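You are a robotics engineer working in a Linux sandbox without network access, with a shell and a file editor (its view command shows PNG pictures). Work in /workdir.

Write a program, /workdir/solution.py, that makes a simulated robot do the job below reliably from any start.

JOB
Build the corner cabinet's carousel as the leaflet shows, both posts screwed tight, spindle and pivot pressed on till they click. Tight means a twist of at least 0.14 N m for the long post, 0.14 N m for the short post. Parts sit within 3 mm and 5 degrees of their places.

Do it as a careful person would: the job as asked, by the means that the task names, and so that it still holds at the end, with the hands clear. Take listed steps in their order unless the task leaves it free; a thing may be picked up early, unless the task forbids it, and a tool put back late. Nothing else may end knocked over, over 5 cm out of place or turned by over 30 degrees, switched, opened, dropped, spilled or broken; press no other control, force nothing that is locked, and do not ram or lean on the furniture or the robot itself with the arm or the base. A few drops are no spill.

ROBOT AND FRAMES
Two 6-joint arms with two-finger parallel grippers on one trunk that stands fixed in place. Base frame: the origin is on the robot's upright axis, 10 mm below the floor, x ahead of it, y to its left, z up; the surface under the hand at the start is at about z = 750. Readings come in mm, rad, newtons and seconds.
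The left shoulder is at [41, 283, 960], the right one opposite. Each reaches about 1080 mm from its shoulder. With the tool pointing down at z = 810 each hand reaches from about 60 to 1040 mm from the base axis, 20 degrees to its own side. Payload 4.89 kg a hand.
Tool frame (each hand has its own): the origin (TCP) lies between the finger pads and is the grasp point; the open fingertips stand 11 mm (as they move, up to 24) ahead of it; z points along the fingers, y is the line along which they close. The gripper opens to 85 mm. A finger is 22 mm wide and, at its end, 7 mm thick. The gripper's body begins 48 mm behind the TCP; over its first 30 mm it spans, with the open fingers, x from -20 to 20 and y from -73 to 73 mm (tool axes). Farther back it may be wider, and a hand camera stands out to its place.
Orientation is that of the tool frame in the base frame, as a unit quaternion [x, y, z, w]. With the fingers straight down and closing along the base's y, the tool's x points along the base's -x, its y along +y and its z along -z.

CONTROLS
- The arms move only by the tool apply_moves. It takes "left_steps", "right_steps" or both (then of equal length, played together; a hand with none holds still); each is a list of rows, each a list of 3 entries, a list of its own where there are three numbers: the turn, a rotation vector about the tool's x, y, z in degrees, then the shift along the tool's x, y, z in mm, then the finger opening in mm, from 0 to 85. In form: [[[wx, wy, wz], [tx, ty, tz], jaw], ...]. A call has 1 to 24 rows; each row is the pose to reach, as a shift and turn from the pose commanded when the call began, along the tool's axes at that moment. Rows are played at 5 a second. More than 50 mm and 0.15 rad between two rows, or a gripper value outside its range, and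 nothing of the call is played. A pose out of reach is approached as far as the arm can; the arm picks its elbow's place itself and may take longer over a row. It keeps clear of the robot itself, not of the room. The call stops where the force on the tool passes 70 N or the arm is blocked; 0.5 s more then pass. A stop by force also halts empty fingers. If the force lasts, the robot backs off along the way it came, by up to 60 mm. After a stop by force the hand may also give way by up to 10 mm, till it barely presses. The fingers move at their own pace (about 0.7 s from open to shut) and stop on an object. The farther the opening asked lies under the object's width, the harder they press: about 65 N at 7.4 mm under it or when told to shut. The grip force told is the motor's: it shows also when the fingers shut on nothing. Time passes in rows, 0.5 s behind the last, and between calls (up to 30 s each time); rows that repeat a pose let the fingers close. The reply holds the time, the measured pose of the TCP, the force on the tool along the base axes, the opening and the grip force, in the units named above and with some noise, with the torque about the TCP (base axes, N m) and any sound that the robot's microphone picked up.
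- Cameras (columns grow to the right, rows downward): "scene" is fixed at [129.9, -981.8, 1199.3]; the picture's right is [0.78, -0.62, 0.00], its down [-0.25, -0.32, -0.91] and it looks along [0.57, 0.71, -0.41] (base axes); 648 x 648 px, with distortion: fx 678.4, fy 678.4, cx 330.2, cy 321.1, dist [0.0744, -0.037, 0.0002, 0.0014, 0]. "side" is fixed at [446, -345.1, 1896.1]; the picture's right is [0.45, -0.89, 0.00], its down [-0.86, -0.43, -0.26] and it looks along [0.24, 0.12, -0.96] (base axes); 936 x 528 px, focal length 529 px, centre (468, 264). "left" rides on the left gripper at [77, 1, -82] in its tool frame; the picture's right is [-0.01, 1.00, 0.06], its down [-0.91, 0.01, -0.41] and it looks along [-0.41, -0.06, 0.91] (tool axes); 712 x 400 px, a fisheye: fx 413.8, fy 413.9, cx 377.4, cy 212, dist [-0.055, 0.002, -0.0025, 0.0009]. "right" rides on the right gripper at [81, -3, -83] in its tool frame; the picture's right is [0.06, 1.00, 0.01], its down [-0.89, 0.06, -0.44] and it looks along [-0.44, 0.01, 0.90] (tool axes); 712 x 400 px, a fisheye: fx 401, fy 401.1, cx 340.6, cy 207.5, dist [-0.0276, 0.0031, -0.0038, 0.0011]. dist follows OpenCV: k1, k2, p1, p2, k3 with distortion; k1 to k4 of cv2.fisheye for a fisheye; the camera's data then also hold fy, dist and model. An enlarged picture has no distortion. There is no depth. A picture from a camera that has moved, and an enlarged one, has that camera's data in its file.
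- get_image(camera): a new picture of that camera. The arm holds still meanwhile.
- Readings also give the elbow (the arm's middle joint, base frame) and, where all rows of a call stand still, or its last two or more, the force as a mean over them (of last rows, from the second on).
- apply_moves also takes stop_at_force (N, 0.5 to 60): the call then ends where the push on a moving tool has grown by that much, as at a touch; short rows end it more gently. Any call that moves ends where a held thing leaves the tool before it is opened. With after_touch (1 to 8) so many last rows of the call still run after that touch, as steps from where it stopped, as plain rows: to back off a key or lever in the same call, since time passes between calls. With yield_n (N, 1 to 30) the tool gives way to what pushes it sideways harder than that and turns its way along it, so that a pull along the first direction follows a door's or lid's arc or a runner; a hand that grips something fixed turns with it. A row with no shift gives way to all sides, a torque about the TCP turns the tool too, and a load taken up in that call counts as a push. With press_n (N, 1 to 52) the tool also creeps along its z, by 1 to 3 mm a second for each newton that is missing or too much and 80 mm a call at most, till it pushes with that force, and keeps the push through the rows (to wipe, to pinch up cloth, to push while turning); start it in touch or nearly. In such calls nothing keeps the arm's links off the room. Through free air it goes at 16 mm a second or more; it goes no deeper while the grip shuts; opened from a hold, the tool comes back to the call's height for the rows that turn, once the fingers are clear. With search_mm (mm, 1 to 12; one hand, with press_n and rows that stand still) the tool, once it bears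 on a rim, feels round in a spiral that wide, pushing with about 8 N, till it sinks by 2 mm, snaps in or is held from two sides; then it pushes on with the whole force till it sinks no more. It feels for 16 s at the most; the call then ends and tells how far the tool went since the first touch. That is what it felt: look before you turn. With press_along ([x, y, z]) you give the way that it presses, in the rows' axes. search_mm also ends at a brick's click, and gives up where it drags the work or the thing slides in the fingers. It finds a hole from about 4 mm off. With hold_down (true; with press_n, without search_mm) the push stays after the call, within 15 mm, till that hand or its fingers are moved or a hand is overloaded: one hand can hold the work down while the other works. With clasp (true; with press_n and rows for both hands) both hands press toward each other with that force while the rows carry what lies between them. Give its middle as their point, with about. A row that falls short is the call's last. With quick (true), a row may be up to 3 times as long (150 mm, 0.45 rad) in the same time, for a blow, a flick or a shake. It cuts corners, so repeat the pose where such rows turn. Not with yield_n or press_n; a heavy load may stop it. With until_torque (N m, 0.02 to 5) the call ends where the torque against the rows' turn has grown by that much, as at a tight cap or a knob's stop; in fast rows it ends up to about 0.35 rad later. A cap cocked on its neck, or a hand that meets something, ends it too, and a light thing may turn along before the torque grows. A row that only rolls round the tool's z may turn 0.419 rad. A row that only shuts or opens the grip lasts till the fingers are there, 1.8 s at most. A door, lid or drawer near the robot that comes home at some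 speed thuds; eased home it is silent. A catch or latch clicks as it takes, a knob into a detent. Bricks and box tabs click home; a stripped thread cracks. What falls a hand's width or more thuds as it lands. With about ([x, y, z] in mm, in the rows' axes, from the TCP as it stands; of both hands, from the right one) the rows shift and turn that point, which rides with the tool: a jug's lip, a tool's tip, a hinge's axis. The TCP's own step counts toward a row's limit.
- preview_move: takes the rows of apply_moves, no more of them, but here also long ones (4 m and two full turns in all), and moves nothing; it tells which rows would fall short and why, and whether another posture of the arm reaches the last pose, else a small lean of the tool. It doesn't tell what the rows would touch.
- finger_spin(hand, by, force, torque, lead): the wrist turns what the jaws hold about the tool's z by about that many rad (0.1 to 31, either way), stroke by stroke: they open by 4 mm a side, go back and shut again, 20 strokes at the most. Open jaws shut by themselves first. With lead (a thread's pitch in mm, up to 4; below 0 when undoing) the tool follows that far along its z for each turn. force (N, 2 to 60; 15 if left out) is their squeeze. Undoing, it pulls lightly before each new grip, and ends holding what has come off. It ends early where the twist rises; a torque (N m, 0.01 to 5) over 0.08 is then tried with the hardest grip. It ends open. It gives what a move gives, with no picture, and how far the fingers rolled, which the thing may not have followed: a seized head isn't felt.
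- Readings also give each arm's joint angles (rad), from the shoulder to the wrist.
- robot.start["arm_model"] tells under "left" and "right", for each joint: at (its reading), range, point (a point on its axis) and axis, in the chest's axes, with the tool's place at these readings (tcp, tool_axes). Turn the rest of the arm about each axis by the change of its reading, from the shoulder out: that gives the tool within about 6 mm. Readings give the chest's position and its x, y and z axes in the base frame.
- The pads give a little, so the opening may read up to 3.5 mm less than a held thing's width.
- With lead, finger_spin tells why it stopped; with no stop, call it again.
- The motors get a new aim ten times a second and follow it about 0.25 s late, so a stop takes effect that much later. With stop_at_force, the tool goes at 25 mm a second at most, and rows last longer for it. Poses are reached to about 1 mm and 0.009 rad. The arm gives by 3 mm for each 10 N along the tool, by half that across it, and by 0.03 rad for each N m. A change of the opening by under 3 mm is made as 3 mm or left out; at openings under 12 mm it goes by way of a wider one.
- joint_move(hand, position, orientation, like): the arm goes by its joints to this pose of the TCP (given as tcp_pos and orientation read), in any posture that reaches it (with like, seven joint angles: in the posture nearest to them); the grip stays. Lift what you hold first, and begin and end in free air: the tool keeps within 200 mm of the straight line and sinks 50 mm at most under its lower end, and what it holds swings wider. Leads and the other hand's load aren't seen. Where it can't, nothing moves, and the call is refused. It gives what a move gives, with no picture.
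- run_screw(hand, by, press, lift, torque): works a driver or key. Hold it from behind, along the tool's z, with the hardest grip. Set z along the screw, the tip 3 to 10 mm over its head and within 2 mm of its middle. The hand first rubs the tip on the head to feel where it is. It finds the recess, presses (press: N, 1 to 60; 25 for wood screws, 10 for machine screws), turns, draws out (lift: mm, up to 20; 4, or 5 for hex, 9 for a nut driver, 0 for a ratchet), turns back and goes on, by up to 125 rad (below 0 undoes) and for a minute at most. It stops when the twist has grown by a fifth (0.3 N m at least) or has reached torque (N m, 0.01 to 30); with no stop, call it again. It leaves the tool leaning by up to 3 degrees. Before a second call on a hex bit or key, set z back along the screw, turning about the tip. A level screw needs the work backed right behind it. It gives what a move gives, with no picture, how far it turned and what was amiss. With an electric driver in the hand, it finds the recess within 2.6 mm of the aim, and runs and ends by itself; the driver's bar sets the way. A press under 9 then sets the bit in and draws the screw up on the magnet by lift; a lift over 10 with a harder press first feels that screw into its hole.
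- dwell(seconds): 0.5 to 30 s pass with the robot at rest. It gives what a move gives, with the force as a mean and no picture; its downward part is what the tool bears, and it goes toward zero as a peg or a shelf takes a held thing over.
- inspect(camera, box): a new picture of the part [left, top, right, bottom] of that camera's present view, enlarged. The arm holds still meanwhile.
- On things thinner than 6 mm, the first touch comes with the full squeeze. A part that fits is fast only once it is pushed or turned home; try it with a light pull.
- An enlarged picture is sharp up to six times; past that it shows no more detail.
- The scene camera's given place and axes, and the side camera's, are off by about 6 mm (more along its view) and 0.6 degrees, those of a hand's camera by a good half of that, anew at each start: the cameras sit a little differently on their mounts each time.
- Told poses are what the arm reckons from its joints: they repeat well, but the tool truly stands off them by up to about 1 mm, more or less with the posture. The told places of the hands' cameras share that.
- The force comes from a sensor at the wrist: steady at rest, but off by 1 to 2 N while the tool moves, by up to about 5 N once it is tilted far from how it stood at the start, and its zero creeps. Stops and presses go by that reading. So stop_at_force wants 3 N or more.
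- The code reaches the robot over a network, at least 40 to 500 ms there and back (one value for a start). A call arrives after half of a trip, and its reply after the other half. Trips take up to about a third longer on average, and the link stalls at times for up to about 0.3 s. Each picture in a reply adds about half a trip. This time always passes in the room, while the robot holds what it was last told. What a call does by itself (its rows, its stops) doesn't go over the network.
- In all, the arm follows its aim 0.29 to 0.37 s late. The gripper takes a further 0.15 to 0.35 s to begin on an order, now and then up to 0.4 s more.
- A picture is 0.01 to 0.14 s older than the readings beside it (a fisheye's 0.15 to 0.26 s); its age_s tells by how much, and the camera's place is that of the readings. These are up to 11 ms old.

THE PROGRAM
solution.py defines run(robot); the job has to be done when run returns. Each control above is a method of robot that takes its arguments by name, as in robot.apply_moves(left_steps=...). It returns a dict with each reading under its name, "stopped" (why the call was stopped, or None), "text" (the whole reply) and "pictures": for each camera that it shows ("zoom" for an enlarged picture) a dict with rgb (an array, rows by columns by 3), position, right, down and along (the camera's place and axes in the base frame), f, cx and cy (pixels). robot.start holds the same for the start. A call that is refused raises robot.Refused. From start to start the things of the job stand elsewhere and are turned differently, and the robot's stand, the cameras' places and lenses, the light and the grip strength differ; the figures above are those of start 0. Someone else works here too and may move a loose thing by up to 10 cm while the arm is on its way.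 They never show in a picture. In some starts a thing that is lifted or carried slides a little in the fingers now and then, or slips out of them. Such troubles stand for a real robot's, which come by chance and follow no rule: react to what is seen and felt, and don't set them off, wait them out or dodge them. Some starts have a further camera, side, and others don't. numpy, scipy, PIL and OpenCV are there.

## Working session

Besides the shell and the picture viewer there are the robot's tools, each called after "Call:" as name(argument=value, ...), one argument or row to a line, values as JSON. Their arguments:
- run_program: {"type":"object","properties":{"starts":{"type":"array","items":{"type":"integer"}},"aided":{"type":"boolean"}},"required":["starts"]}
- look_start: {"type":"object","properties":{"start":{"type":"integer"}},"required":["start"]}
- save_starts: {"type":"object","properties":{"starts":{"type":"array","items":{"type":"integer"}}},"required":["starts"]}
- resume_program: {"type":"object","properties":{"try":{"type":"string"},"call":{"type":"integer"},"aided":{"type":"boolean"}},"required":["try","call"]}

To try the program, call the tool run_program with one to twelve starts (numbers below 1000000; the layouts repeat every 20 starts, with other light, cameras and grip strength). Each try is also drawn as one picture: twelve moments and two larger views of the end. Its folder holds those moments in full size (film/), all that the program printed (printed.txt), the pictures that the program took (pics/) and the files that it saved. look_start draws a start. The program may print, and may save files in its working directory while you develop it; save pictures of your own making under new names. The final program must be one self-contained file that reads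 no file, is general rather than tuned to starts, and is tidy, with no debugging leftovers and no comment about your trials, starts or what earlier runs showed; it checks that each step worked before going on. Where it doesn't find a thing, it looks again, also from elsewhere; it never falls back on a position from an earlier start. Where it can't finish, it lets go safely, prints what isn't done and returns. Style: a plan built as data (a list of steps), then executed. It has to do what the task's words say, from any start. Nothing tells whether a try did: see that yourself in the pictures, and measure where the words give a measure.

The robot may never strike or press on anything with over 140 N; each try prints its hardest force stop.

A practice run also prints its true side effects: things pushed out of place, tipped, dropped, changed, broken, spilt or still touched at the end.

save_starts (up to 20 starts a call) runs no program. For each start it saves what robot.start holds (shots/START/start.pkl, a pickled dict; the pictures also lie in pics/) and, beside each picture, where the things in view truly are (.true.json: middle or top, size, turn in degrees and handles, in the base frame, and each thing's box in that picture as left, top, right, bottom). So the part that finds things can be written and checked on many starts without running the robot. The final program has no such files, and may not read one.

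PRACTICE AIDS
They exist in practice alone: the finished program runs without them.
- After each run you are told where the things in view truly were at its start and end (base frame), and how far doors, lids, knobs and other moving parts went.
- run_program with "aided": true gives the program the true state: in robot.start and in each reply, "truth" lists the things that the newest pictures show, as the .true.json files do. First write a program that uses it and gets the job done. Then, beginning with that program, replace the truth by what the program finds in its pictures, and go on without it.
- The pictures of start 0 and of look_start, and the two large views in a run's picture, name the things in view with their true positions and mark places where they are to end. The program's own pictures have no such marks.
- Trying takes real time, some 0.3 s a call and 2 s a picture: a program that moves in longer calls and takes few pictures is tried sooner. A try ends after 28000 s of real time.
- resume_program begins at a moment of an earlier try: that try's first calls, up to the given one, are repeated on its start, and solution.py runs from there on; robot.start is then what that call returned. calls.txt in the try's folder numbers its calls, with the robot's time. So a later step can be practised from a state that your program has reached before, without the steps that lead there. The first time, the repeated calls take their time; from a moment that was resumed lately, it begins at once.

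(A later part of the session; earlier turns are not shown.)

```bash
cd /workdir && cat src/g_steps.py
```

```text
# ------------------------------------------------------- finding and fetching

def seats_for(bench, step):
    """The step's part in its place, in every turn that will do."""
    foot = np.append(column(bench).pos[:2], bench.built[0].at(step.height)[2])
    if step.kind == "divider":
        shelf = mount_for(bench, step.kind)
        slots = [shelf.rot @ yawed(90 * quarter) for quarter in range(4)]
        slots = [(shelf.at(DECKS["shelf"]) + 80.5 * shelf.scale * slot[:, 0], slot) for slot in slots]
        free = [pair for pair in slots if all(length(part.pos - pair[0]) > 30 for part in bench.built)]
        foot, slot = max(free, key=lambda pair: pair[0][1])
        return [bench.model(step.kind, foot, slot @ yawed(turn)) for turn in (0, 180)]
    turns = range(0, 360, 90 if step.kind == "shelf" else 15)
    return [bench.model(step.kind, foot, bench.built[0].rot @ yawed(turn)) for turn in turns]


def focus(part):
    """The point to look at on a part, and how much round it to take in."""
    point = part.at(max(part.shape.height - 25, part.shape.height / 2)) if part.upright else part.middle
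    return point, 60 if part.upright and part.shape.period is None else part.radius + 15


def examine(bench, arm, part):
    """Look closely at a part from two sides; gives it as found."""
    views = bench.watch(arm, *focus(part), part)
    guesses = [part] if part.upright else [part, part.moved(turn=180 * UP)]
    support, found = max((pinpoint(views, guess, 10, 6, 3 if len(views) > 1 else 0) for guess in guesses),
                         key=lambda pair: pair[0])
    if support < LIKELY:
        raise Missing(part)
    return found


def follow_mount(bench, mount, found):
    """Move what is built so far to where its part mount was found."""
    was = copy.copy(mount)
    riders = bench.built[bench.built.index(mount):] if mount.shape.period else []
    for part in bench.built:
        part.put(part.carried(was, found) if part in riders else part.shifted(found.pos - was.pos))


def relocate(bench, part):
    """Find a part again that has been moved, alone or with what bears it."""
    trays = [tray for tray in bench.of_kind("tray") if tray.distance(part.pos) < 3]
    if part in bench.built:
        bearer, group = [other for other in bench.built if other.kind in DECKS][-1], bench.built
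    elif trays:
        bearer, group = trays[0], [other for other in bench.parts if trays[0].distance(other.pos) < 3]
    else:
        bearer, group = part, [part]
    views = bench.glances(bearer.middle, bearer.radius + 120)
    for view in views:
        view.blockers = [solid for solid in view.blockers if solid not in group]
    support, found = pinpoint(views, bearer, 120, 45)
    moved = support > LIKELY and length(found.marks - bearer.marks).max() > 4
    if moved and bearer.kind in DECKS:
        was = copy.copy(bearer)
        for other in group:
            other.put(other.carried(was, found))
    elif part in bench.loose:
        bench.loose.remove(part)
        bench.loose += search(bench, part.kind, part.pos)


def choose(bench, step):
    """A loose part for the step and the arm to bring it."""
    seats = seats_for(bench, step)
    if not [part for part in bench.loose if part.kind == step.kind]:
        bench.loose += search(bench, step.kind, seats[0].pos)
    leftward = (seats[0].pos - column(bench).pos)[1]

    def effort(pair):
        part, arm = pair
        wrong_side = step.kind == "divider" and leftward * arm.shoulder[1] < 0
        return (length(part.pos - arm.shoulder) + 400 * wrong_side + 500 * (arm is not bench.arms_for(part.pos)[0])
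                + length(arm.aim.pos - seats[0].pos) / 4)

    pairs = itertools.product([part for part in bench.loose if part.kind == step.kind], bench.arms)
    for direct, (part, arm) in itertools.product((True, False), sorted(pairs, key=effort)):
        with bench.supposing_parked(bench.other(arm)):
            if plan_grasp(bench, arm, part, seats if direct else spare_seats(bench, arm, part, seats)):
                return part, arm
    raise Trouble(f"no {step.kind} can be brought to its place")


def fetch(bench, step):
    """Take up a part for the step, first laying it elsewhere if it lies awkwardly; gives the arm that holds it."""
    part, arm = choose(bench, step)
    bench.park(bench.other(arm))
    if step.kind == "shelf":  # once held, it hides the post
        follow_mount(bench, column(bench), examine(bench, arm, column(bench)))
    seats = seats_for(bench, step)
    part.put(examine(bench, arm, part))
    if not plan_grasp(bench, arm, part, seats):
        spares = spare_seats(bench, arm, part, seats)
        take(bench, arm, part, spares)
        part = arm.source = best_seat(bench, arm, arm.load, spares)[1] or part
        put_back(bench, arm)
        part.put(examine(bench, arm, part))
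    take(bench, arm, part, seats)
    return arm


def take(bench, arm, part, seats):
    """Grasp the part so that it can go into one of the seats, and lift it."""
    grasp = plan_grasp(bench, arm, part, seats)
    if grasp is None:
        raise Trouble(f"the {part.kind} can't be grasped")
    seize(bench, arm, part, *grasp)
    bench.loose.remove(part)
    arm.load, arm.source, arm.clicks = replace(part.carried(arm.pose, ORIGIN), sunk=0.0), part, 0
    start = arm.aim
    if arm.play(sweep(start, start.shifted(UP * 10), 4)) or arm.read("force")[2] < -12:
        arm.play(sweep(arm.aim, start, 4))
        bench.loose.append(part)
        let_go(arm)
        raise Trouble(f"the {part.kind} doesn't come free")
    lift = next((h for h in range(20, 240, 10) if not 0 > bench.room(arm, start.shifted(UP * h)) - 12 > -99), 40)
    arm.glide(sweep(arm.aim, start.shifted(UP * lift), 8))


def seize(bench, arm, part, pose, opening, width):
    """Bring the open fingers round the part and shut them."""
    arm.set_jaw(opening)
    bench.travel(arm, backed_off(pose))
    if pinpoint([arm.look(*focus(part), bench.besides(part))], part, 3)[0] < 0.35:
        raise Missing(part)
    if arm.play(sweep(arm.aim, pose, 5), stop_at_force=6):
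        arm.play([arm.aim.shifted(UP * 0.8)])
    if length(arm.pose.pos - pose.pos) < 3.3:
        arm.set_jaw(0)
        if arm.grips(width):
            return
        arm.set_jaw(opening)
    bench.failed.append(pose)
    arm.play(sweep(arm.aim, backed_off(arm.aim), 14))
    raise Missing(part)


# ----------------------------------------------------------------- placing

def fit_load(views, held, tool, slid):
    """Fit a held part, which may have slid between the pads; gives its support, and the part."""
    sigma = [0.3, 0.7, 0.3, 0.5, 0.2, 0.5]
    if slid:
        held, sigma = snap(views, held, 15, 20, tool[:, [2, 0, 1]]), [2, 1, 2, 0.5, 2, 0.5]
    x = fit(lambda x: [(view, held.moved(tool @ x[:3], tool @ x[3:])) for view in views], sigma)
    held = held.moved(tool @ x[:3], tool @ x[3:])
    return backing(views, held), held


def regard_load(bench, arm):
    """Measure with the hand's own camera how the load lies; gives whether that could be made out."""
    held, tool = arm.held, arm.pose.rot
    eye = arm.camera.carried(ORIGIN, arm.pose).pos
    rays = unit((replace(held, shape=HUB) if held.kind == "shelf" else held).marks - eye)
    middle = unit(rays.min(0) + rays.max(0))
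    view = arm.look(eye + 100 * middle, 100 * length(rays - middle).max() + 12, bench.parts)
    view.blockers.pop()
    drops = -UP * spaced(1.5, 24, 0.5)[:, None]
    sagged = held.shifted(drops[view.agreement(held, drops, 0.5).argmax()])
    support, held = max([fit_load([view], held, tool, slid=False), fit_load([view], sagged, tool, slid=False)],
                        key=lambda pair: pair[0] - 0.04 * (length(pair[1].pos - held.pos) > 1.5))
    if support < SURE and held.kind != "divider":  # which this camera sees edge on
        support, held = max([(support, held), fit_load([view], held, tool, slid=True)], key=lambda pair: pair[0])
    if support > FAIR:
        arm.load = held.carried(arm.pose, ORIGIN)
    return support > FAIR


def ask_other_hand(bench, arm, mount):
    """Measure the load against the mount under it with the other hand's camera."""
    held, helper = arm.held, bench.other(arm)
    point = (held.middle + mount.top) / 2
    views = bench.watch(helper, point, length(point - held.middle) + held.radius, held, tilts=(25, 40, 55, 70))
    bench.park(helper)
    support, found = fit_load(views, held, arm.pose.rot, slid=True)
    if support < LIKELY:
        raise Trouble(f"the {held.kind} can't be made out in the fingers")
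    for view in views:
        view.blockers = [found if solid is mount else solid for solid in view.blockers]
    support, seen = pinpoint(views, mount, 3)
    arm.load = found.shifted((mount.pos - seen.pos) * (support > LIKELY)).carried(arm.pose, ORIGIN)


def regard_mount(bench, arm, seat, above):
    """Go to the pose above by way of another side, and measure from both what the load goes onto."""
    mount = mount_for(bench, seat.kind)
    sides = [above.turned(UP * turn, mount.pos) for turn in (50, -50, 35, -35)]
    sides = [pose for pose in sides if bench.room(arm, pose) > 5]
    sides.sort(key=lambda pose: abs(arm.roll(pose) - arm.roll(arm.aim)) + abs(arm.roll(pose) - arm.roll(above)))
    point, radius = (mount.top - 12 * UP, 50) if seat.kind != "divider" else ((2 * seat.middle + mount.top) / 3, 100)
    views = []
    for pose in [*sides[:1], above]:
        bench.travel(arm, pose)
        views.append(arm.look(point, radius, bench.besides(mount)))
    support, found = pinpoint(views, mount, 15, 10 if mount.kind == "shelf" else 0, 1.5)
    if support < LIKELY:
        raise Missing(mount)
    follow_mount(bench, mount, found if mount.kind == "shelf" else replace(found, rot=mount.rot))


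def line_up(bench, arm, step, doubtful):
    """Bring the load over its seat and measure both; gives the seat."""
    bench.park(bench.other(arm))
    _, seat = best_seat(bench, arm, arm.load, seats_for(bench, step))
    if seat is None:
        put_back(bench, arm)
        raise Trouble(f"the {step.kind} can't be put in as it is held")
    mount = mount_for(bench, step.kind)
    was = copy.copy(mount)
    above = ORIGIN.carried(arm.load, seat).shifted(UP * (hover_height(bench, seat) + 18))
    if step.kind == "shelf":
        bench.travel(arm, above)
    else:
        regard_mount(bench, arm, seat, above)
    if not regard_load(bench, arm) or doubtful:
        ask_other_hand(bench, arm, mount)
    return seat.carried(was, mount)


def lower(bench, arm, step, seat):
    """Let the load down into its seat, feeling round for the way in where it catches."""
    mouth, proud = hover_height(bench, seat) - HOVER, step.proud * bench.scale
    deep = proud + np.clip(mouth - 24, 2.5, 13)  # from here on, nothing but its seat can stop it
    end, force, creep = (0.7, 4, 1.2) if seat.kind == "divider" else (min(proud, 4) - 4, 8, 1.5)

    def over(height):
        return ORIGIN.carried(arm.load, seat).shifted(UP * height)

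    def height_left():
        return arm.held.pos[2] - seat.pos[2]

    arm.glide(sweep(arm.aim, over(mouth + 10), 15))
    offsets = [np.zeros(3)] + [yawed(turn)[:, 0] * size for size in (1.1, 2.2) for turn in (0, 180, 60, 240, 120, 300)]
    for index, offset in enumerate(offsets):
        heights = [height_left()]
        while heights[-1] > end:
            slow = heights[-1] > mouth - 24 or heights[-1] < deep
            heights.append(max(end, heights[-1] - (creep if slow else 5)))
        poses = [over(height).shifted(offset) for height in heights]
        arm.play(sweep(arm.aim, poses[0], 5) + poses[1:], stop_at_force=force)
        if height_left() > deep and index % 4 == 0:
            regard_load(bench, arm)
        if height_left() < deep:
            return
        arm.play([arm.aim.shifted(UP * 2.5)])
    arm.play(sweep(arm.aim, over(mouth + HOVER), 8))
    raise Trouble(f"the {seat.kind} doesn't go in")


def let_go(arm):
    """Open the fingers and back off."""
    arm.load = None
    arm.set_jaw(max(15, arm.opening + 9))
    arm.glide(sweep(arm.aim, backed_off(arm.aim), 14))


def put_back(bench, arm):
    """Return the load to where it was taken from."""
    pose = ORIGIN.carried(arm.load, arm.source)
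    bench.travel(arm, pose.shifted(UP * (arm.source.sunk + 25)))
    arm.play(sweep(arm.aim, pose, 3), stop_at_force=6)
    bench.loose.append(arm.source)
    let_go(arm)


# --------------------------------------------------------------- fastening

LEAD = 1.5  # of the posts' threads, in a turn
SNUG, TIGHT = 0.1, 0.35  # N m


def rest(bench, arm, seat):
    """Leave the part to its own weight."""
    let_go(arm)


def twist(arm, seat, turn, pace, **options):
    """Turn the tool clockwise about the seat's axis, following the thread; gives why it stopped."""
    start = arm.aim
    return arm.play([start.turned(-UP * angle, seat.pos).shifted(-UP * LEAD * angle / 360)
                     for angle in spaced(0, turn, pace)[1:]], **options)


def stroke_left(arm):
    return arm.roll(arm.aim) + ROLL_LIMIT - 2


def bear_down(arm, depth):
    """Aim this far under where the tool is, so that the arm's give makes the push."""
    arm.play(sweep(arm.aim, arm.aim.shifted(UP * (arm.pose.pos[2] - depth - arm.aim.pos[2])), 4))


def regrip(bench, arm, seat):
    """Take the post anew from straight above, with the wrist turned all the way back."""
    post = replace(seat, pos=np.append(seat.pos[:2], max(seat.pos[2], arm.held.pos[2])))
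    pose = Pose(next(upright_grasps(post))[1].pos, attitude(arm.bearing(post.pos) + ROLL_LIMIT - 2, 0))
    bear_down(arm, 0)
    if arm.aim.rot[2, 2] < -0.995:
        arm.load = None
        arm.set_jaw(width_of(post) + 9)
        arm.glide([pose.turned(UP * angle, pose.pos) for angle in spaced(arm.roll(arm.aim) - arm.roll(pose), 0, 22)])
    else:
        let_go(arm)
        bench.travel(arm, backed_off(backed_off(pose)), width_of(post) + 25)
        arm.glide(sweep(arm.aim, pose, 8))
    arm.set_jaw(0)
    arm.load = post.carried(arm.pose, ORIGIN)


def tighten(arm, seat):
    """Turn on bit by bit, pushing so that the base stays; gives whether the post has got tight."""
    bear_down(arm, 11)
    for _ in range(12):
        twist(arm, seat, 4, 2)
        if arm.read("ft_torque")[2] > TIGHT:
            return True
    return False


def screw(bench, arm, seat):
    """Run a post down its thread, stroke by stroke, and tighten it."""
    turns = itertools.takewhile(lambda turn: bench.room(arm, arm.aim.turned(-UP * turn, seat.pos), bare=True) > 8,
                                range(10, 130, 10))
    bear_down(arm, 1.5)
    twist(arm, seat, max(turns, default=0), 7.5)  # starts the thread, so that the post stands by itself
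    regrip(bench, arm, seat)
    for _ in range(12):
        bear_down(arm, 2.5)
        snug = twist(arm, seat, stroke_left(arm), 14, until_torque=SNUG)
        if stroke_left(arm) < 50:
            regrip(bench, arm, seat)
        if snug and tighten(arm, seat):
            bear_down(arm, 0)
            return let_go(arm)
    if arm.play(sweep(arm.aim, arm.pose.shifted(UP * 15), 1), stop_at_force=10):
        let_go(arm)
    raise Trouble(f"the {seat.kind} doesn't get tight")


def press(bench, arm, seat):
    """Push a part home with the shut fingers, harder and harder till it clicks."""
    let_go(arm)
    home = Pose(seat.top + UP * fingertip(0), attitude(arm.bearing(seat.pos), 0))
    bench.loose.append(seat)
    bench.travel(arm, home.shifted(UP * 20))
    arm.set_jaw(0)
    for force in (10, 24, 40, 56, 60):
        arm.play(sweep(arm.aim, home.shifted(-UP * (force * 0.55 + 2)), 2), stop_at_force=force)
        if arm.clicks:
            break
    arm.glide(sweep(arm.aim, home.shifted(UP * 30), 10))
    arm.set_jaw(60)
    if not arm.clicks:
        raise Trouble(f"the {seat.kind} doesn't click")
    bench.loose.remove(seat)


# -------------------------------------------------------------------- plan

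@dataclass(frozen=True)
class Step:
    kind: str
    height: float  # of the part's foot over the bench, at nominal size
    fasten: object = rest
    proud: float = 0.0  # how much higher it stands before it is fastened


def tier(height):
    """A shelf on its bearing, with four dividers and a lock ring."""
    return [Step("bearing", height), Step("shelf", height + 10),
            *(Step("divider", height + 13) for _ in range(4)), Step("lock ring", height + 50)]


PLAN = [
    Step("long post", 32, screw, 8),
    *tier(32),
    Step("sleeve", 94),
    Step("short post", 202, screw, 7),
    *tier(194),
    Step("spindle", 270, press, 2),
    Step("pivot", 310, press, 2),
]


def confirm(bench, arm, seat):
    """Check that a part sits in its seat, and count it as built."""
    found = examine(bench, arm, seat)
    if length(found.pos - seat.pos) > 3:
        bench.loose.append(found)
        raise Trouble(f"the {seat.kind} doesn't sit in its place")
    bench.built.append(seat)
    if seat.kind in COLUMN:
        follow_mount(bench, seat, found)
    else:
        seat.put(found)


def fit_part(bench, step):
    """One attempt at a step; it goes on with a part that is still held from the last."""
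    holders = [arm for arm in bench.arms if arm.load is not None]
    arm = holders[0] if holders else fetch(bench, step)
    seat = line_up(bench, arm, step, doubtful=bool(holders))
    lower(bench, arm, step, seat)
    step.fasten(bench, arm, seat)
    confirm(bench, arm, seat)
    if step.kind == "shelf":
        bench.vacant.append(arm.source.pos)


def carry_out(bench, step):
    """Do a step, finding again what has gone astray on the way."""
    try:
        fit_part(bench, step)
    except Missing as trouble:
        if trouble.part in bench.parts:
            relocate(bench, trouble.part)
        else:
            bench.loose += search(bench, step.kind, trouble.part.middle)
        raise


def withdraw(bench):
    """Put down what is held and take the hands out of the way."""
    for arm in sorted(bench.arms, key=lambda arm: arm.load is not None):
        if arm.load is not None:
            with contextlib.suppress(Trouble):
                put_back(bench, arm)
        with contextlib.suppress(Trouble):
            persist(bench.park, arm)


def run(robot):
    bench = Bench(robot)
    remaining = list(PLAN)
    try:
        survey(bench)
        while remaining:
            persist(carry_out, bench, remaining[0], tries=5)
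            remaining.pop(0)
        print("The carousel is built.")
    except Trouble as trouble:
        print(f"Stopped, as {trouble}. Not fitted: {', '.join(step.kind for step in remaining)}.")
    withdraw(bench)
```

```bash
cd /workdir && cat src/c_arm.py src/d_bench.py
```

```text
# -------------------------------------------------------------------- arms

DOWN = np.diag([-1.0, 1.0, -1.0])
WIDEST = 85.0
ROLL_LIMIT = 168.0
BODY = Shape(tubes=[(0, 39, -165, -98)], boxes=[((20, -19, -116), (95, 19, -82)), ((-54, -20, -122), (-20, 20, -85))])


def attitude(yaw, tilt, lean=0.0):
    """Tool axes with the fingers tilted from straight down toward the heading yaw, the camera under them."""
    return Rotation.from_euler("ZYX", (yaw, -tilt, lean), degrees=True).as_matrix() @ DOWN


def angles(pose):
    """Yaw, tilt and lean of a tool pose."""
    return Rotation.from_matrix(pose.rot @ DOWN).as_euler("ZYX", degrees=True) * (1, -1, 1)


def sweep(start, end, step, laps=0, turn=7.5):
    """Tool poses on the straight way from start to end, yawing by laps more full turns."""
    first = angles(start)
    change = wrap(angles(end) - first) + (360 * laps, 0, 0)
    count = int(np.ceil(max(length(end.pos - start.pos) / step, length(change) / turn, 1)))
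    return [Pose(start.pos + share * (end.pos - start.pos), attitude(*(first + share * change)))
            for share in np.arange(1, count + 1) / count]


def fingertip(opening):
    """How far the fingertips stand ahead of the TCP."""
    return np.sqrt(57.15 ** 2 - (opening / 2 - 5.8) ** 2) - 32.8


@functools.lru_cache(None)
def fingers(opening):
    """Pads, finger links and palm in the tool's axes; the pads come first."""
    half, tip = opening / 2, fingertip(opening)
    boxes = [((-11, half, tip - 38), (11, half + 7.5, tip)),
             ((-8, half + 7.5, tip - 38), (8, half + 12, tip - 16)),
             ((-18, half + 3, -50), (18, half + 29, tip - 41)),
             ((-18, 0, -100), (18, max(60, half + 29), -50))]
    return Shape(boxes=[np.multiply(box, (1, side, 1)) for box in boxes for side in (1, -1)])


@functools.lru_cache(None)
def hand_balls(opening):
    """Rows of centre and radius that cover the hand, in the tool's axes."""
    points = np.vstack([fingers(opening).skin, BODY.skin])
    pads = sum(len(box_skin(*box)) for box in fingers(opening).boxes[:2])
    return np.c_[points, np.where(np.arange(len(points)) < pads, 0.0, 3.0)]


class Arm:
    """One arm with its gripper and camera."""

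    def __init__(self, robot, side):
        self.robot, self.side, self.reply = robot, side, robot.start
        model = robot.start["arm_model"][side]
        points, across = np.array(model["point"]), np.array(model["axis"][1])
        self.shoulder = robot.start["chest position"] + points[0] @ np.array(robot.start["chest axes"])
        self.offset = (points[6] - points[0]) @ across
        self.upper, self.fore = length(np.cross(np.diff(points[[0, 3, 4]], axis=0), across))
        self.wrist, self.hand = np.abs(np.array(model["axis"][5:]) @ (model["tcp"] - points[5]))
        self.lens = robot.start["pictures"][side]
        first = View(self.lens)
        self.camera = Pose(first.eye, first.rot).carried(self.told, ORIGIN)
        self.error = np.zeros(8)  # of the camera's place and axes, and of two wrist joints
        self.white = None
        self.aim = self.pose  # the commanded pose, which rows start from
        self.jaw = min(WIDEST, self.read("opening"))
        self.load = None  # the held part, in the tool's axes
        self.clicks = 0  # heard since it took that part
        self.source = None  # that part as it rested before

    def read(self, name):
        return np.asarray(self.reply[f"{self.side}_{name}"], float)

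    @property
    def told(self):
        return Pose(self.read("tcp_pos"), Rotation.from_quat(self.read("orientation")).as_matrix())

    @property
    def pose(self):
        """Where the tool truly is."""
        return self.told.bent(self.hinges(self.told), self.error[6:])

    def to_tell(self, pose):
        """What the arm has to be told for the tool to get to pose."""
        return pose.bent(self.hinges(pose), -self.error[6:])

    def set_error(self, error):
        self.aim, self.error = self.aim.bent(self.hinges(self.aim), (error - self.error)[6:]), error

    @property
    def opening(self):
        return float(np.clip(self.read("opening"), 0, WIDEST))

    @property
    def held(self):
        return self.load.carried(ORIGIN, self.pose)

    def grips(self, width):
        return max(1.0, width - 5) < self.opening < width + 2.5

    def bearing(self, point):
        """The yaw at which the wrist is in the middle of its range over point."""
        way = point - self.shoulder
        return heading(way) - np.degrees(np.arcsin(np.clip(self.offset / length(way[:2]), -1, 1)))

    def wrist_axes(self, pose):
        """The wrist's centre and the axes of its first and second joint."""
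        centre = pose.pos - self.hand * pose.rot[:, 2]
        across = yawed(self.bearing(centre))[:, 1]
        return centre, across, unit(np.cross(pose.rot[:, 2], across))

    def hinges(self, pose):
        centre, across, bend = self.wrist_axes(pose)
        return [(bend, centre), (across, centre - self.wrist * bend)]

    def roll(self, pose):
        """The last joint's angle, which grows with the yaw."""
        x, y, _ = self.wrist_axes(pose)[2] @ pose.rot
        return heading((-x, -y))

    def links(self, pose):
        """Rows of centre and radius that cover the arm with the tool at pose; None if it can't get there."""
        centre, across, bend = self.wrist_axes(pose)
        knuckle = centre - self.wrist * bend
        wrist = knuckle - self.offset * across
        span = length(wrist - self.shoulder)
        if (not 200 < span < self.upper + self.fore - 5 or length((centre - self.shoulder)[:2]) < 240
                or length(centre[:2]) < 250 or abs(pose.rot[:, 2] @ across) > 0.92 or abs(self.roll(pose)) > ROLL_LIMIT):
            return None
        along = (self.upper ** 2 - self.fore ** 2 + span ** 2) / (2 * span)
        way = unit(wrist - self.shoulder)
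        elbow = self.shoulder + way * along + np.cross(way, across) * np.sqrt(self.upper ** 2 - along ** 2)
        bones = [(elbow, wrist, 55), (wrist, knuckle, 52), (knuckle - 20 * bend, centre, 50),
                 (centre - 20 * pose.rot[:, 2], centre + 70 * pose.rot[:, 2], 46)]
        return np.vstack([np.c_[np.linspace(a, b, 9), np.full(9, radius)] for a, b, radius in bones])

    def balls(self, pose, opening, load):
        """Rows of centre and radius that cover hand, load and arm; None if it can't get there."""
        links = self.links(pose)
        if links is None:
            return None
        balls = hand_balls(round(opening))
        if load is not None:
            balls = np.vstack([balls, np.pad(load.world(load.shape.skin), ((0, 0), (0, 1)))])
        return np.vstack([np.c_[pose.pos + balls[:, :3] @ pose.rot.T, balls[:, 3]], links])

    def solids(self, pose):
        """The fingers and the load, with the tool at pose."""
        things = [Part(ORIGIN.pos, ORIGIN.rot, "fingers", fingers(round(self.opening))), self.load]
        return [thing.carried(ORIGIN, pose) for thing in things if thing is not None]

    def call(self, name, **arguments):
        try:
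            reply = getattr(self.robot, name)(**arguments)
        except self.robot.Refused as refusal:
            raise Trouble(f"a call was refused: {refusal}") from refusal
        if f"{self.side}_tcp_pos" in reply:
            self.reply = reply
        self.clicks += bool(re.search(r"heard:.*(click|snap)", reply["text"]))
        return reply

    def play(self, poses, jaw=None, **options):
        """Go through the poses, one a row; gives why the arm stopped short, or None."""
        self.jaw = self.jaw if jaw is None else float(np.clip(jaw, 0, WIDEST))
        for first in range(0, len(poses), 24):
            batch = poses[first:first + 24]
            steps = [self.to_tell(pose).carried(self.to_tell(self.aim), ORIGIN) for pose in batch]
            rows = [[rotation_vector(step.rot).tolist(), step.pos.tolist(), float(self.jaw)] for step in steps]
            reply = self.call("apply_moves", **{f"{self.side}_steps": rows}, **options)
            stopped = reply["stopped"] or ("out of reach" if "out of reach" in reply["text"] else None)
            self.aim = self.pose if stopped else batch[-1]
            if self.load is not None and self.opening < 1.0:
                lost, self.load = self.held, None
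                raise Missing(lost)
            if stopped:
                return stopped
        return None

    def glide(self, poses, jaw=None):
        """Go through poses in free air."""
        stopped = self.play(poses, jaw)
        if stopped:
            raise Trouble(f"the {self.side} arm was stopped: {stopped}")
        # At rest in free air the tool is where it is commanded, but for noise.
        share = 0.3 if length(self.pose.pos - self.aim.pos) < 2 else 1.0
        turn = rotation_vector(self.pose.rot @ self.aim.rot.T)
        self.aim = self.aim.turned(share * turn, self.aim.pos).shifted(share * (self.pose.pos - self.aim.pos))

    def set_jaw(self, jaw):
        self.play([self.aim] * 2, jaw)

    def viewpoint(self, point, yaw, tilt, distance):
        """The tool pose from which the camera sees point, clear of the fingers, at this distance."""
        rot = attitude(yaw, tilt)
        return Pose(point - rot @ (self.camera.pos + self.camera.rot @ unit(np.array([0, -0.1, 1])) * distance), rot)

    def look(self, point, radius, blockers=()):
        """An enlarged picture of what is within radius of point."""
        camera = self.camera.carried(ORIGIN, self.pose)
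        way = (point - camera.pos) @ camera.rot
        angle = np.arctan2(length(way[:2]), way[2])
        angle *= 1 + self.lens["dist"] @ angle ** np.array([2, 4, 6, 8])
        middle = (self.lens["cx"], self.lens["cy"]) + self.lens["f"] * angle * unit(way[:2])
        half = max(30, self.lens["f"] * np.arctan(radius / length(way)))
        size = self.lens["rgb"].shape[1::-1]
        middle = np.clip(middle, 0, size)
        box = np.clip([middle - half, middle + half], 0, size).astype(int).ravel().tolist()
        time.sleep(0.5)  # pictures are older than the readings, so let the arm come to rest first
        picture = self.call("inspect", camera=self.side, box=box)["pictures"]["zoom"]
        view = View(picture, [*blockers, *self.solids(self.pose)], self.white, point, radius, self.hinges(self.told))
        return view.corrected(self.error)


# ------------------------------------------------- the bench and ways over it

NEAR = 40.0  # clearances beyond this are all as good


class Bench:
    """What is known to be on the bench, and how to move the arms over it."""

    def __init__(self, robot):
        self.arms = [Arm(robot, "left"), Arm(robot, "right")]
        self.level, self.scale = 745.0, 1.0  # both are measured in the survey
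        self.forward = 0.0  # heading toward the back of the bench
        self.fixtures = []  # trays and leaflet
        self.loose = []  # parts still to be built in
        self.built = []  # the carousel so far, base first
        self.vacant = []  # places on the bench from which a shelf has been taken
        self.failed = []  # tool poses at which a grasp has not worked

    @property
    def parts(self):
        return self.fixtures + self.loose + self.built

    def of_kind(self, *kinds):
        return [part for part in self.parts if part.kind in kinds]

    def besides(self, subject):
        return [part for part in self.parts if part is not subject]

    def other(self, arm):
        return self.arms[1 - self.arms.index(arm)]

    def arms_for(self, point):
        """Both arms, the nearer first."""
        return sorted(self.arms, key=lambda arm: length(point - arm.shoulder))

    def model(self, kind, pos, rot=np.eye(3), sunk=0.0):
        return Part(np.asarray(pos, float), rot, kind, SHAPES[kind], self.scale, sunk)

    def room(self, arm, pose, opening=None, ignore=(), bare=False):
        """The least clearance of arm, hand and load with the tool at pose; below zero if that won't do."""
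        balls = arm.balls(pose, arm.opening if opening is None else opening, None if bare else arm.load)
        if balls is None:
            return -np.inf
        centres, radii = balls[:, :3], balls[:, 3]
        gaps = [NEAR, (centres[:, 2] - radii).min() - self.level]
        for part in self.parts:
            near = length(centres - part.middle) < part.radius + radii + NEAR
            if part.upright:
                near &= centres[:, 2] < part.top[2] + radii + NEAR
            if near.any() and part not in ignore:
                gaps.append((part.distance(centres[near]) - radii[near]).min())
        other = self.other(arm)
        theirs = other.balls(other.aim, other.opening, other.load)
        if theirs is not None and length(other.aim.pos - pose.pos) < 800:
            ours, theirs = (rows[(rows[:, 3] > 9) | (np.arange(len(rows)) % 13 == 0)] for rows in (balls, theirs))
            gaps.append((cdist(ours[:, :3], theirs[:, :3]) - ours[:, 3:] - theirs[:, 3]).min() - 15)
        return min(gaps)

    def detours(self, arm, start, goal):
        """Lists of poses by way of which the tool might get from start to goal, the shortest first."""
        home = np.append(arm.shoulder[:2] + unit((goal.pos - arm.shoulder)[:2]) * 560, 0)
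        far = length((goal.pos - start.pos)[:2]) > 160
        lowest = max(start.pos[2], goal.pos[2], self.level + 150 * far)
        options = [] if far else [(-1, [])]
        for lift in (0, 50, 110, 190, 280):
            firsts, lasts = ([(pull, Pose(np.append((end.pos + pull * (home - end.pos))[:2], lowest + lift), end.rot))
                              for pull in (0, 0.25, 0.6, 1)] for end in (start, goal))
            for (pull, first), (more, last) in itertools.product(firsts, lasts):
                effort = lift + 150 * (pull + more)
                hanging = Pose((first.pos + last.pos) / 2, attitude(arm.bearing(home), 0))
                options += [(effort, [first, last]), (effort + 300, [first, hanging, last])]
        return [between for _, between in sorted(options, key=lambda option: option[0])]

    def route(self, arm, goal):
        """Tool poses that lead to goal well clear of everything, or None."""
        start = arm.aim
        ends = [(start, max(-10, self.room(arm, start))), (goal, self.room(arm, goal))]

        @functools.cache
        def leg(first, last, margin, growth):
            swing = arm.roll(last) - arm.roll(first) - wrap(angles(last) - angles(first))[0]
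            poses = sweep(first, last, 45 if arm.load is None else 32, round(swing / 360))
            for index in np.argsort((np.arange(len(poses)) + 1) * 0.618 % 1):
                wanted = min(margin, *(room - 3 + growth * length(poses[index].pos - end.pos) for end, room in ends))
                if max(-10, self.room(arm, poses[index])) < wanted:
                    return None
            return [*poses, last]

        for margins in ((25, 0.2), (12, 0.04)) if ends[1][1] >= 0 else ():
            for between in self.detours(arm, start, goal):
                pairs = [(first, last) for first, last in itertools.pairwise([start, *between, goal])
                         if length(last.pos - first.pos) > 0.01 or last.rot is not first.rot]
                if all(leg(*pair, *margins) for pair in pairs[-1:] + pairs[:-1]):
                    return [pose for pair in pairs for pose in leg(*pair, *margins)] or [goal]
        return None

    def travel(self, arm, goal, jaw=None):
        poses = self.route(arm, goal)
        if poses is None:
            raise Trouble(f"no clear way for the {arm.side} arm")
        arm.glide(poses, jaw)

    def parking(self, arm):
        """A pose out of the way, on the arm's own side."""
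        place = np.array([arm.shoulder[0] + 330, arm.shoulder[1] * 1.25, self.level + 400])
        return Pose(place, attitude(arm.bearing(place), 0))

    def park(self, arm):
        if length(arm.aim.pos - self.parking(arm).pos) > 20:
            self.travel(arm, self.parking(arm))

    @contextlib.contextmanager
    def supposing_parked(self, arm):
        aim, arm.aim = arm.aim, self.parking(arm)
        try:
            yield
        finally:
            arm.aim = aim

    def glance(self, arm, point, radius, turn=0, tilt=0, distance=480):
        """A picture of what is within radius of point from high above it, as nearly as the arm gets there."""
        for more, yaw in itertools.product((0, 10, 20, 30, 40), (self.forward, arm.bearing(point))):
            pose = arm.viewpoint(point, yaw + turn, tilt + more, distance)
            if self.room(arm, pose) > 25:
                self.travel(arm, pose, WIDEST)
                return arm.look(point, radius, self.parts)
        raise Trouble(f"the {arm.side} camera can't get a view")

    def glances(self, point, radius):
        """Pictures of that stretch of the bench from two sides, by the nearest free hand that gets them."""
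        for arm in self.arms_for(point):
            with contextlib.suppress(Trouble):
                if arm.load is None:
                    self.park(self.other(arm))
                    arm.set_jaw(WIDEST)
                    return self.watch(arm, point, radius, tilts=(-15, 0, 18, 36))
        raise Trouble("no camera can get a view")

    def screens(self, arm, subject):
        """What may hide subject from the arm's camera, apart from its own fingers."""
        other = self.other(arm)
        hand = [Part(other.aim.pos, other.aim.rot, "hand", shape) for shape in (BODY, fingers(round(other.opening)))]
        return self.besides(subject) + hand

    def best_viewpoint(self, arm, point, distance, subject, tilts, taken=()):
        """A pose near the present one that shows subject at point, from another side than the views taken."""
        marks = point + level_grid(distance / 5, distance / 10)
        if subject is not None:
            marks = subject.world(subject.shape.edges[:, :3][subject.shape.edges[:, 2] >= subject.sunk])
            marks = marks[np.argsort(length(marks - point))[:120:3]]
        options = []
        for turn, tilt, stretch in itertools.product(range(-150, 151, 15), tilts, (1, 1.3, 1.7)):
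            pose = arm.viewpoint(point, arm.bearing(point) + turn, tilt, distance * stretch)
            eye = arm.camera.carried(ORIGIN, pose).pos
            if all(unit(eye - point) @ unit(view.eye - point) < 0.85 for view in taken):
                effort = length(pose.pos - arm.aim.pos) / 6 + abs(arm.roll(pose) - arm.roll(arm.aim))
                options.append((effort + abs(turn) / 2 + abs(tilt) + 250 * (stretch - 1), pose, eye))
        best, least = None, np.inf
        blockers = self.screens(arm, subject)
        for cost, pose, eye in sorted(options, key=lambda option: option[0]):
            if cost < least and self.room(arm, pose) > 12:
                cost += 400 * (1 - in_sight(marks, eye, blockers + arm.solids(pose)).mean())
                if cost < least and self.route(arm, pose):
                    best, least = pose, cost
        return best

    def watch(self, arm, point, radius, subject=None, count=2, tilts=(0, 18, 36, 50)):
        """Pictures of what is within radius of point, from count different sides."""
        views = []
        for _ in range(count):
            pose = self.best_viewpoint(arm, point, np.clip(2.4 * radius, 210, 460), subject, tilts, views)
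            if pose is None:
                break
            self.travel(arm, pose)
            views.append(arm.look(point, radius, self.screens(arm, subject)))
        if not views:
            raise Trouble(f"the {arm.side} camera can't get a view")
        return views
```

```bash
cd /workdir && cat src/e_survey.py src/f_grasps.py
```

```text
# ------------------------------------------------------------------ survey

STOCK = {"divider": 8, "lock ring": 2, "bearing": 2, "sleeve": 1, "pivot": 1,
         "long post": 1, "spindle": 1, "short post": 1}
SUNK = {"divider": 18, "sleeve": 18, "long post": 18, "short post": 17.5, "spindle": 16}  # into their trays
DECKS = {"tray": 22, "base": 18, "shelf": 3.2}  # what a part can lie on, and how high
OTHER_FACES = {"divider": (90,), "sleeve": (90,), "long post": (90,), "short post": (90,),
               "spindle": (90,), "pivot": (68, 180)}  # tilts at which a part also rests
SURE, FAIR, LIKELY = 0.62, 0.54, 0.45  # grades of support
PLAIN_SHELF = Shape(SHAPES["shelf"].tubes[:2], colour="pale", patches=SHAPES["shelf"].patches)
PLAIN_HUB = Shape(SHAPES["shelf"].tubes[:1])
HUB = shelf_shape(rim=False)


def overview(bench, arm, turn=0.0):
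    """A picture of the whole bench from high up."""
    place = np.array([arm.shoulder[0] + 390, 0.6 * arm.shoulder[1], bench.level + 450])
    bench.travel(arm, Pose(place, attitude(turn, 10)), WIDEST)
    return arm.look(place + (100, 0, -450), 480)


def spot_shelves(bench):
    """Rough places of the two shelves, the left one first."""
    found = []
    for turn, arm in itertools.product((0, 25, -25), bench.arms):
        view = overview(bench, arm, turn)
        for scale in (0.91, 0.95, 0.99, 1.03, 1.07):
            model = Part(np.append(arm.aim.pos[:2], bench.level), np.eye(3), "shelf", PLAIN_SHELF, scale)
            found += hunt(view, model, 900, 3)
        found.sort(key=lambda pair: -pair[0])
        shelves = [part for support, part in found if support > 0.45]
        shelves = shelves[:1] + [part for part in shelves if length(part.pos - shelves[0].pos) > 250][:1]
        if len(shelves) == 2 and arm is bench.arms[1]:
            return sorted(shelves, key=lambda part: -part.pos[1])
    raise Trouble("the shelves were not found")


def calibrate(bench, arm, rough):
    """Measure a shelf from many sides, and with it how camera and wrist truly sit."""
    sides = [(0, -15, 430), (0, 30, 240), (0, 0, 200), (-80, 0, 200), (-45, 30, 260), (-80, 0, 380),
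             (80, 0, 380), (80, 0, 200), (45, 30, 260)]
    arm.set_error(np.zeros(8))
    views = []
    for turn, tilt, distance in sides:
        pose = arm.viewpoint(rough.top, arm.bearing(rough.top) + turn, tilt, distance)
        if bench.room(arm, pose) > 20 and bench.route(arm, pose):
            bench.travel(arm, pose)
            views.append(arm.look(rough.top, 170 if distance > 300 else 60))
            if len(views) == 1:
                rough = snap(views, rough, 120)
    if len(views) < 5:
        raise Trouble("too few views of a shelf")
    error, shelf = solve_camera(views, rough)
    views = [view.corrected(error) for view in views]
    if min(view.support(shelf) for view in views) < 0.55:
        raise Trouble("the views of a shelf don't agree")
    arm.set_error(error)
    arm.white = float(np.percentile(views[0].warmth(shelf.pos + level_grid(80, 10)), 30))
    return shelf


def hub_pixel(view, rough):
    """Where the top of a shelf's hub is in the picture, whatever its distance."""
    hub = replace(rough, shape=PLAIN_HUB)
    hubs = [snap([view], hub.shifted(share * (hub.top - view.eye)), 30) for share in np.linspace(-0.18, 0.18, 13)]
    return view.project(max(hubs, key=lambda part: view.agreement(part, np.zeros((1, 3)), 0.5)[0]).top)


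def solve_camera(views, rough):
    """The camera's error and the shelf, with its size, that make the views agree."""
    pixels = [hub_pixel(view, rough) for view in views]

    def hub_misfit(x):
        misfits = [view.corrected(x[:6]).project(rough.top + x[6:]) - pixel for view, pixel in zip(views, pixels)]
        return np.append(misfits, x[:6] / (4, 4, 6, 0.5, 0.5, 0.5))

    def resized(part, factor):
        return replace(part, pos=part.top + factor * (part.pos - part.top), scale=part.scale * factor)

    def likeness(part):
        return sum(view.corrected(error).agreement(part, np.zeros((1, 3)), 1.0)[0] for view in views)

    def solved(x):
        return error + x[:8], resized(shelf.moved(x[8:11], UP * x[11]), 1 + x[12] / 100)

    first = least_squares(hub_misfit, np.zeros(9), loss="soft_l1", f_scale=3).x
    error, shelf = np.append(first[:6], (0, 0)), rough.shifted(first[6:])
    sigma = [3, 3, 3, 0.4, 0.4, 0.4, 0.2, 0.2, 5, 5, 5, 3, 2]
    for shape, swing, spread in ((HUB, 45, 0.08), (HUB, 3, 0.02), (SHAPES["shelf"], 3, 0.02)):
        shelf = replace(shelf, shape=shape)
        shelf = max((shelf.moved(turn=UP * yaw) for yaw in spaced(-swing, swing, 0.3 + swing / 50)), key=likeness)
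        shelf = max((resized(shelf, 1 + change) for change in np.linspace(-spread, spread, 15)), key=likeness)
        error, shelf = solved(fit(lambda x: [(view.corrected(solved(x)[0]), solved(x)[1]) for view in views],
                                  sigma, (2, 1.5, 1, 0.6, 0.5)))
    return error, shelf


def resting_places(bench, kind, centre, reach, usual):
    """Each way in which a part can rest near centre: a model of it, and a test of where it can.

    The usual way is upright in a tray, or on the bench for what is too big for that.
    """
    decks = bench.of_kind(*DECKS)
    homes = bench.of_kind("tray") if kind in STOCK else [None]
    grounds = homes if usual or kind not in STOCK else [None, *decks]
    for ground, tilt in itertools.product(grounds, (0,) if usual else (0, *OTHER_FACES.get(kind, ()))):
        if ground is not None and length((ground.pos - centre)[:2]) > reach + ground.radius / 2:
            continue
        height = bench.level if ground is None else ground.at(DECKS[ground.kind])[2]
        model = bench.model(kind, centre, rotation((tilt, 0, 0)), SUNK.get(kind, 0) if usual else 0)
        lowest = model.world(model.shape.skin)[:, 2].min() + model.sunk * model.scale

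        def allowed(places, ground=ground, height=height):
            below = np.c_[places[:, :2], np.full(len(places), height - 1)]
            borne = True if ground is None else ground.distance(below) < 0
            return borne & np.all([(part.distance(places) > 2) & (part.distance(below + 3 * UP) > 0)
                                   for part in bench.parts], axis=0)

        yield model.shifted(np.append((centre - model.middle)[:2], height - lowest)), allowed


def rate(bench, views, part):
    """Fit a part to all the views that show it; gives how well they support it, and the part."""
    shares = [view.shows(part.marks).mean() for view in views]
    if max(shares) < 0.6 or any(other.distance(part.marks).min() < -2.5 for other in bench.parts):
        return 0.0, part
    views = [view for view, share in zip(views, shares) if share >= 0.6]
    part = settle(views, part, rise=0.5, reaches=(1.5, 0.7))
    return backing(views, part) * min(1.0, max(shares) / 0.8), part


def take_stock(bench, views, kind, count):
    """Up to count more parts of a kind, as the views show them."""
    found = []
    for view in views:
        view.blockers = [solid for solid in view.blockers if solid.kind == "fingers"] + bench.parts
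    for usual in (True, False):
        for view in views:
            for model, allowed in resting_places(bench, kind, view.point, view.radius, usual):
                hits = hunt(view, model, 1.3 * view.radius, count + 3, allowed)
                found += [rate(bench, views, part) for support, part in hits if support > 0.3]
        chosen = []
        for support, part in sorted(found, key=lambda pair: -pair[0]):
            if len(chosen) < count and all(other.distance(part.middle) > 18 for _, other in chosen):
                chosen.append((support, part))
        if kind not in STOCK or (len(chosen) == count and chosen[-1][0] > SURE):
            break
    return [part for support, part in chosen if support > LIKELY]


def survey(bench):
    """Calibrate both cameras and find everything on the bench."""
    for arm, rough in zip(bench.arms, spot_shelves(bench)):
        bench.park(bench.other(arm))
        bench.loose.append(persist(calibrate, bench, arm, rough))
    left, right = bench.loose
    middle = (left.pos + right.pos) / 2
    bench.level, bench.scale = middle[2], (left.scale + right.scale) / 2
    bench.forward = heading(left.pos - right.pos) - 90
    ahead, leftward, _ = yawed(bench.forward).T
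    views = []
    for arm, shelf in zip(bench.arms[::-1], (right, left)):
        bench.park(bench.other(arm))
        if not bench.built:
            bench.built += search(bench, "base", middle)
            leaflet = Part(middle + 470 * ahead + 130 * UP, rotation(-60 * leftward) @ yawed(bench.forward),
                           "leaflet", SHAPES["leaflet"])
            view = bench.glance(arm, middle + 400 * ahead + 80 * UP, 400, tilt=25)
            bench.fixtures.append(snap([view], leaflet, 160, 15))
        behind = (middle + 3 * shelf.pos) / 4 + 280 * ahead
        trays = take_stock(bench, [bench.glance(arm, behind, 300)], "tray", 1) or search(bench, "tray", behind)
        bench.fixtures += trays
        views += [bench.glance(arm, trays[0].world((0, along, 50)), 165, distance=400) for along in (-130, 0, 130)]
    for kind, count in STOCK.items():
        bench.loose += take_stock(bench, views, kind, count)


def search(bench, kind, near):
    """Look for one more part of a kind, first round near and then all over the bench."""
    near = np.append(near[:2], bench.level + 30)
    spots = near + level_grid(660, 220) @ yawed(bench.forward).T
    spots = [spot for spot in spots if min(length(part.pos - spot) - part.radius for part in bench.parts) < 120]
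    for spot in [near, *sorted(spots, key=lambda spot: length(spot - near))][:14]:
        with contextlib.suppress(Trouble):
            found = take_stock(bench, bench.glances(spot, 200 if SHAPES[kind].radius < 100 else 290), kind, 1)
            if found:
                return found
    raise Trouble(f"no {kind} was found")


def persist(action, *arguments, tries=3):
    """Repeat an action that runs into trouble."""
    for _ in range(tries - 1):
        with contextlib.suppress(Trouble):
            return action(*arguments)
    return action(*arguments)


# ------------------------------------------------------------------ grasps

@dataclass(frozen=True)
class Grip:
    """How a kind of part is held while upright."""
    width: float
    tip: float  # height of the fingers' lowest corner above the part's foot
    depth: float  # from the fingertips to where the part's axis crosses the pads
    tilts: tuple  # of the tool, the best first


GRIPS = {
    "long post": Grip(25, 136, 14, (0, 15, 30, 45)),
    "short post": Grip(25, 52, 14, (0, 15, 30, 45)),
    "sleeve": Grip(34, 72, 14, (0, 15, 30, 45)),
    "bearing": Grip(52, 1.2, 9, (0, 20, 40)),
    "lock ring": Grip(62, 1.5, 9, (0, 20, 40)),
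    "shelf": Grip(48.8, 9, 13, (40,)),
    "divider": Grip(4, 30, 12, (0, 12, -12, 24, -24, 36)),
    "spindle": Grip(23, 19, 13, (0, 20, 40)),
    "pivot": Grip(42, 8, 11, (0, 20, 40)),
}
COLUMN = ("base", "long post", "short post", "spindle")  # what the other parts go onto
HOVER = 14.0  # a part waits this high over what it goes onto
BACK_OFF = 40.0  # the hand comes and goes this far along its fingers


def width_of(part):
    return GRIPS[part.kind].width * part.scale


def backed_off(pose):
    return pose.shifted(-BACK_OFF * pose.rot[:, 2])


def column(bench):
    return [part for part in bench.built if part.kind in COLUMN][-1]


def mount_for(bench, kind):
    """The built part that a kind of part goes onto."""
    return [part for part in bench.built if part.kind == "shelf"][-1] if kind == "divider" else column(bench)


def hover_height(bench, seat):
    return mount_for(bench, seat.kind).top[2] + HOVER - seat.pos[2]


def upright_grasps(part):
    """Ways to hold an upright part: how awkward each is, the tool's pose and the width held."""
    grip, width = GRIPS[part.kind], width_of(part)
    yaws = {"divider": (0, 180), "shelf": (45, 135, 225, 315)}.get(part.kind, range(0, 360, 12))
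    for yaw, tilt in itertools.product(yaws, grip.tilts):
        rot = attitude(heading(part.rot[:, 0]) + yaw, tilt)
        contact = part.at(grip.tip) + UP * (np.abs(rot[2]) @ (11, 0, grip.depth))
        yield 4 * abs(tilt), Pose(contact - rot[:, 2] * (fingertip(width) - grip.depth), rot), width


def lying_grasps(part):
    """The same for a round part on its side: across it, with the tool leaning along it, or end to end."""
    grip, width, span = GRIPS[part.kind], width_of(part), part.shape.height * part.scale
    depths = (0, width / 2 - 1.5), (30, 5.0)  # of the pads' lowest corner under the part's axis
    tilts = 0, 15, -15, 25, -25, 35, -35, 45, -45, 55, -55
    for yaw, tilt, (cost, depth), share in itertools.product((0, 180), tilts, depths, (0, -0.12, -0.24, 0.1)):
        rot = attitude(heading(part.rot[:, 2]) + yaw, tilt)
        sin, _, cos = np.abs(rot[2])
        inward = min(11, depth / 2 / max(sin, 0.01))
        contact = (np.sign(tilt) * (11 - inward), 0, fingertip(width) - (depth - inward * sin) / cos)
        place = part.at(grip.tip + grip.depth + share * part.shape.height)
        if not cost or abs(tilt) < 20:
            yield cost + abs(tilt) / 4 + 100 * abs(share), Pose(place - rot @ contact, rot), width
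    for yaw in (90, -90) if span < 68 else ():
        rot = attitude(heading(part.rot[:, 2]) + yaw, 0)
        yield 150, Pose(part.middle + UP * (fingertip(span) - 7), rot), span


def cheapest(options, surcharge):
    """The least total cost and its option, among pairs of base cost and option.

    surcharge gives an option's further cost, which is slow to reckon, and what to keep of it.
    """
    best = np.inf, None
    for cost, option in sorted(options, key=lambda pair: pair[0]):
        if cost >= best[0]:
            break
        more, result = surcharge(option)
        if cost + more < best[0]:
            best = cost + more, result
    return best


def crowding(bench, arm, pose, opening, lift, ignore=()):
    """The cost of working at pose, backing off from it and rising by lift; infinite where that can't be done."""
    if bench.room(arm, pose, opening, ignore=ignore, bare=True) < 0.2:
        return np.inf
    poses = [backed_off(pose), *(pose.shifted(UP * height) for height in spaced(10, lift, 50))]
    room = min(bench.room(arm, other, opening, ignore=ignore, bare=True) for other in poses)
    snug = bench.room(arm, pose, min(WIDEST, opening + 4), ignore=ignore, bare=True) < 0.2
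    return np.inf if room < 0.2 else 14 * max(0.0, 8 - room) + 60 * snug


def best_seat(bench, arm, load, seats):
    """The cost of putting a load into the handiest of the seats, and that seat."""
    opening = width_of(load) + 8
    liked = 50 if load.kind.endswith("post") else 0  # leaves room to start the thread
    options = []
    for seat in seats:
        pose = ORIGIN.carried(load, seat)
        if pose.rot[2, 2] < -0.4:
            options.append((abs(arm.roll(pose) - liked) / 2 + 60 * (1 + pose.rot[2, 2]), (pose, seat)))

    def surcharge(option):
        pose, seat = option
        return crowding(bench, arm, pose, opening, hover_height(bench, seat) + 20), seat

    return cheapest(options, surcharge)


def plan_grasp(bench, arm, part, seats):
    """The best pose, opening and width for arm to take the part and put it into one of the seats, or None."""
    known = {}

    def surcharge(option):
        pose, opening, _ = option
        load = part.carried(pose, ORIGIN)
        key = tuple(np.append(load.pos, 100 * load.rot[:, 0 if part.shape.period else 2:]).round())
        if key not in known and bench.room(arm, pose, opening, [part]) > 0:
            known[key] = best_seat(bench, arm, load, seats)[0]
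        if known.get(key, np.inf) == np.inf:
            return np.inf, None
        failures = sum(length(other.pos - pose.pos) + length(rotation_vector(other.rot.T @ pose.rot)) < 15
                       for other in bench.failed)
        return known[key] + crowding(bench, arm, pose, opening, part.sunk + 45, [part]) + 300 * failures, option

    grasps = upright_grasps(part) if part.upright else lying_grasps(part) if abs(part.rot[2, 2]) < 0.1 else []
    options = [(cost + abs(arm.roll(pose)) / 2 + extra, (pose, max(width + gap, 15), width))
               for cost, pose, width in grasps for gap, extra in ((11, 0), (5, 25))]
    return cheapest(options, surcharge)[1]


def spare_seats(bench, arm, part, seats):
    """The part as it rests now, but on a vacant stretch of the bench, turned so that arm can seat it from there."""
    under = np.append(part.middle[:2], part.world(part.shape.skin)[:, 2].min())
    laid = [replace(part.moved(place - under, UP * turn), sunk=0.0)
            for place, turn in itertools.product(bench.vacant, range(0, 360, 30))]
    grasps = [(spare, plan_grasp(bench, arm, spare, seats)) for spare in laid]
    return [spare for spare, grasp in grasps if grasp and abs(arm.roll(grasp[0])) < 100]
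```

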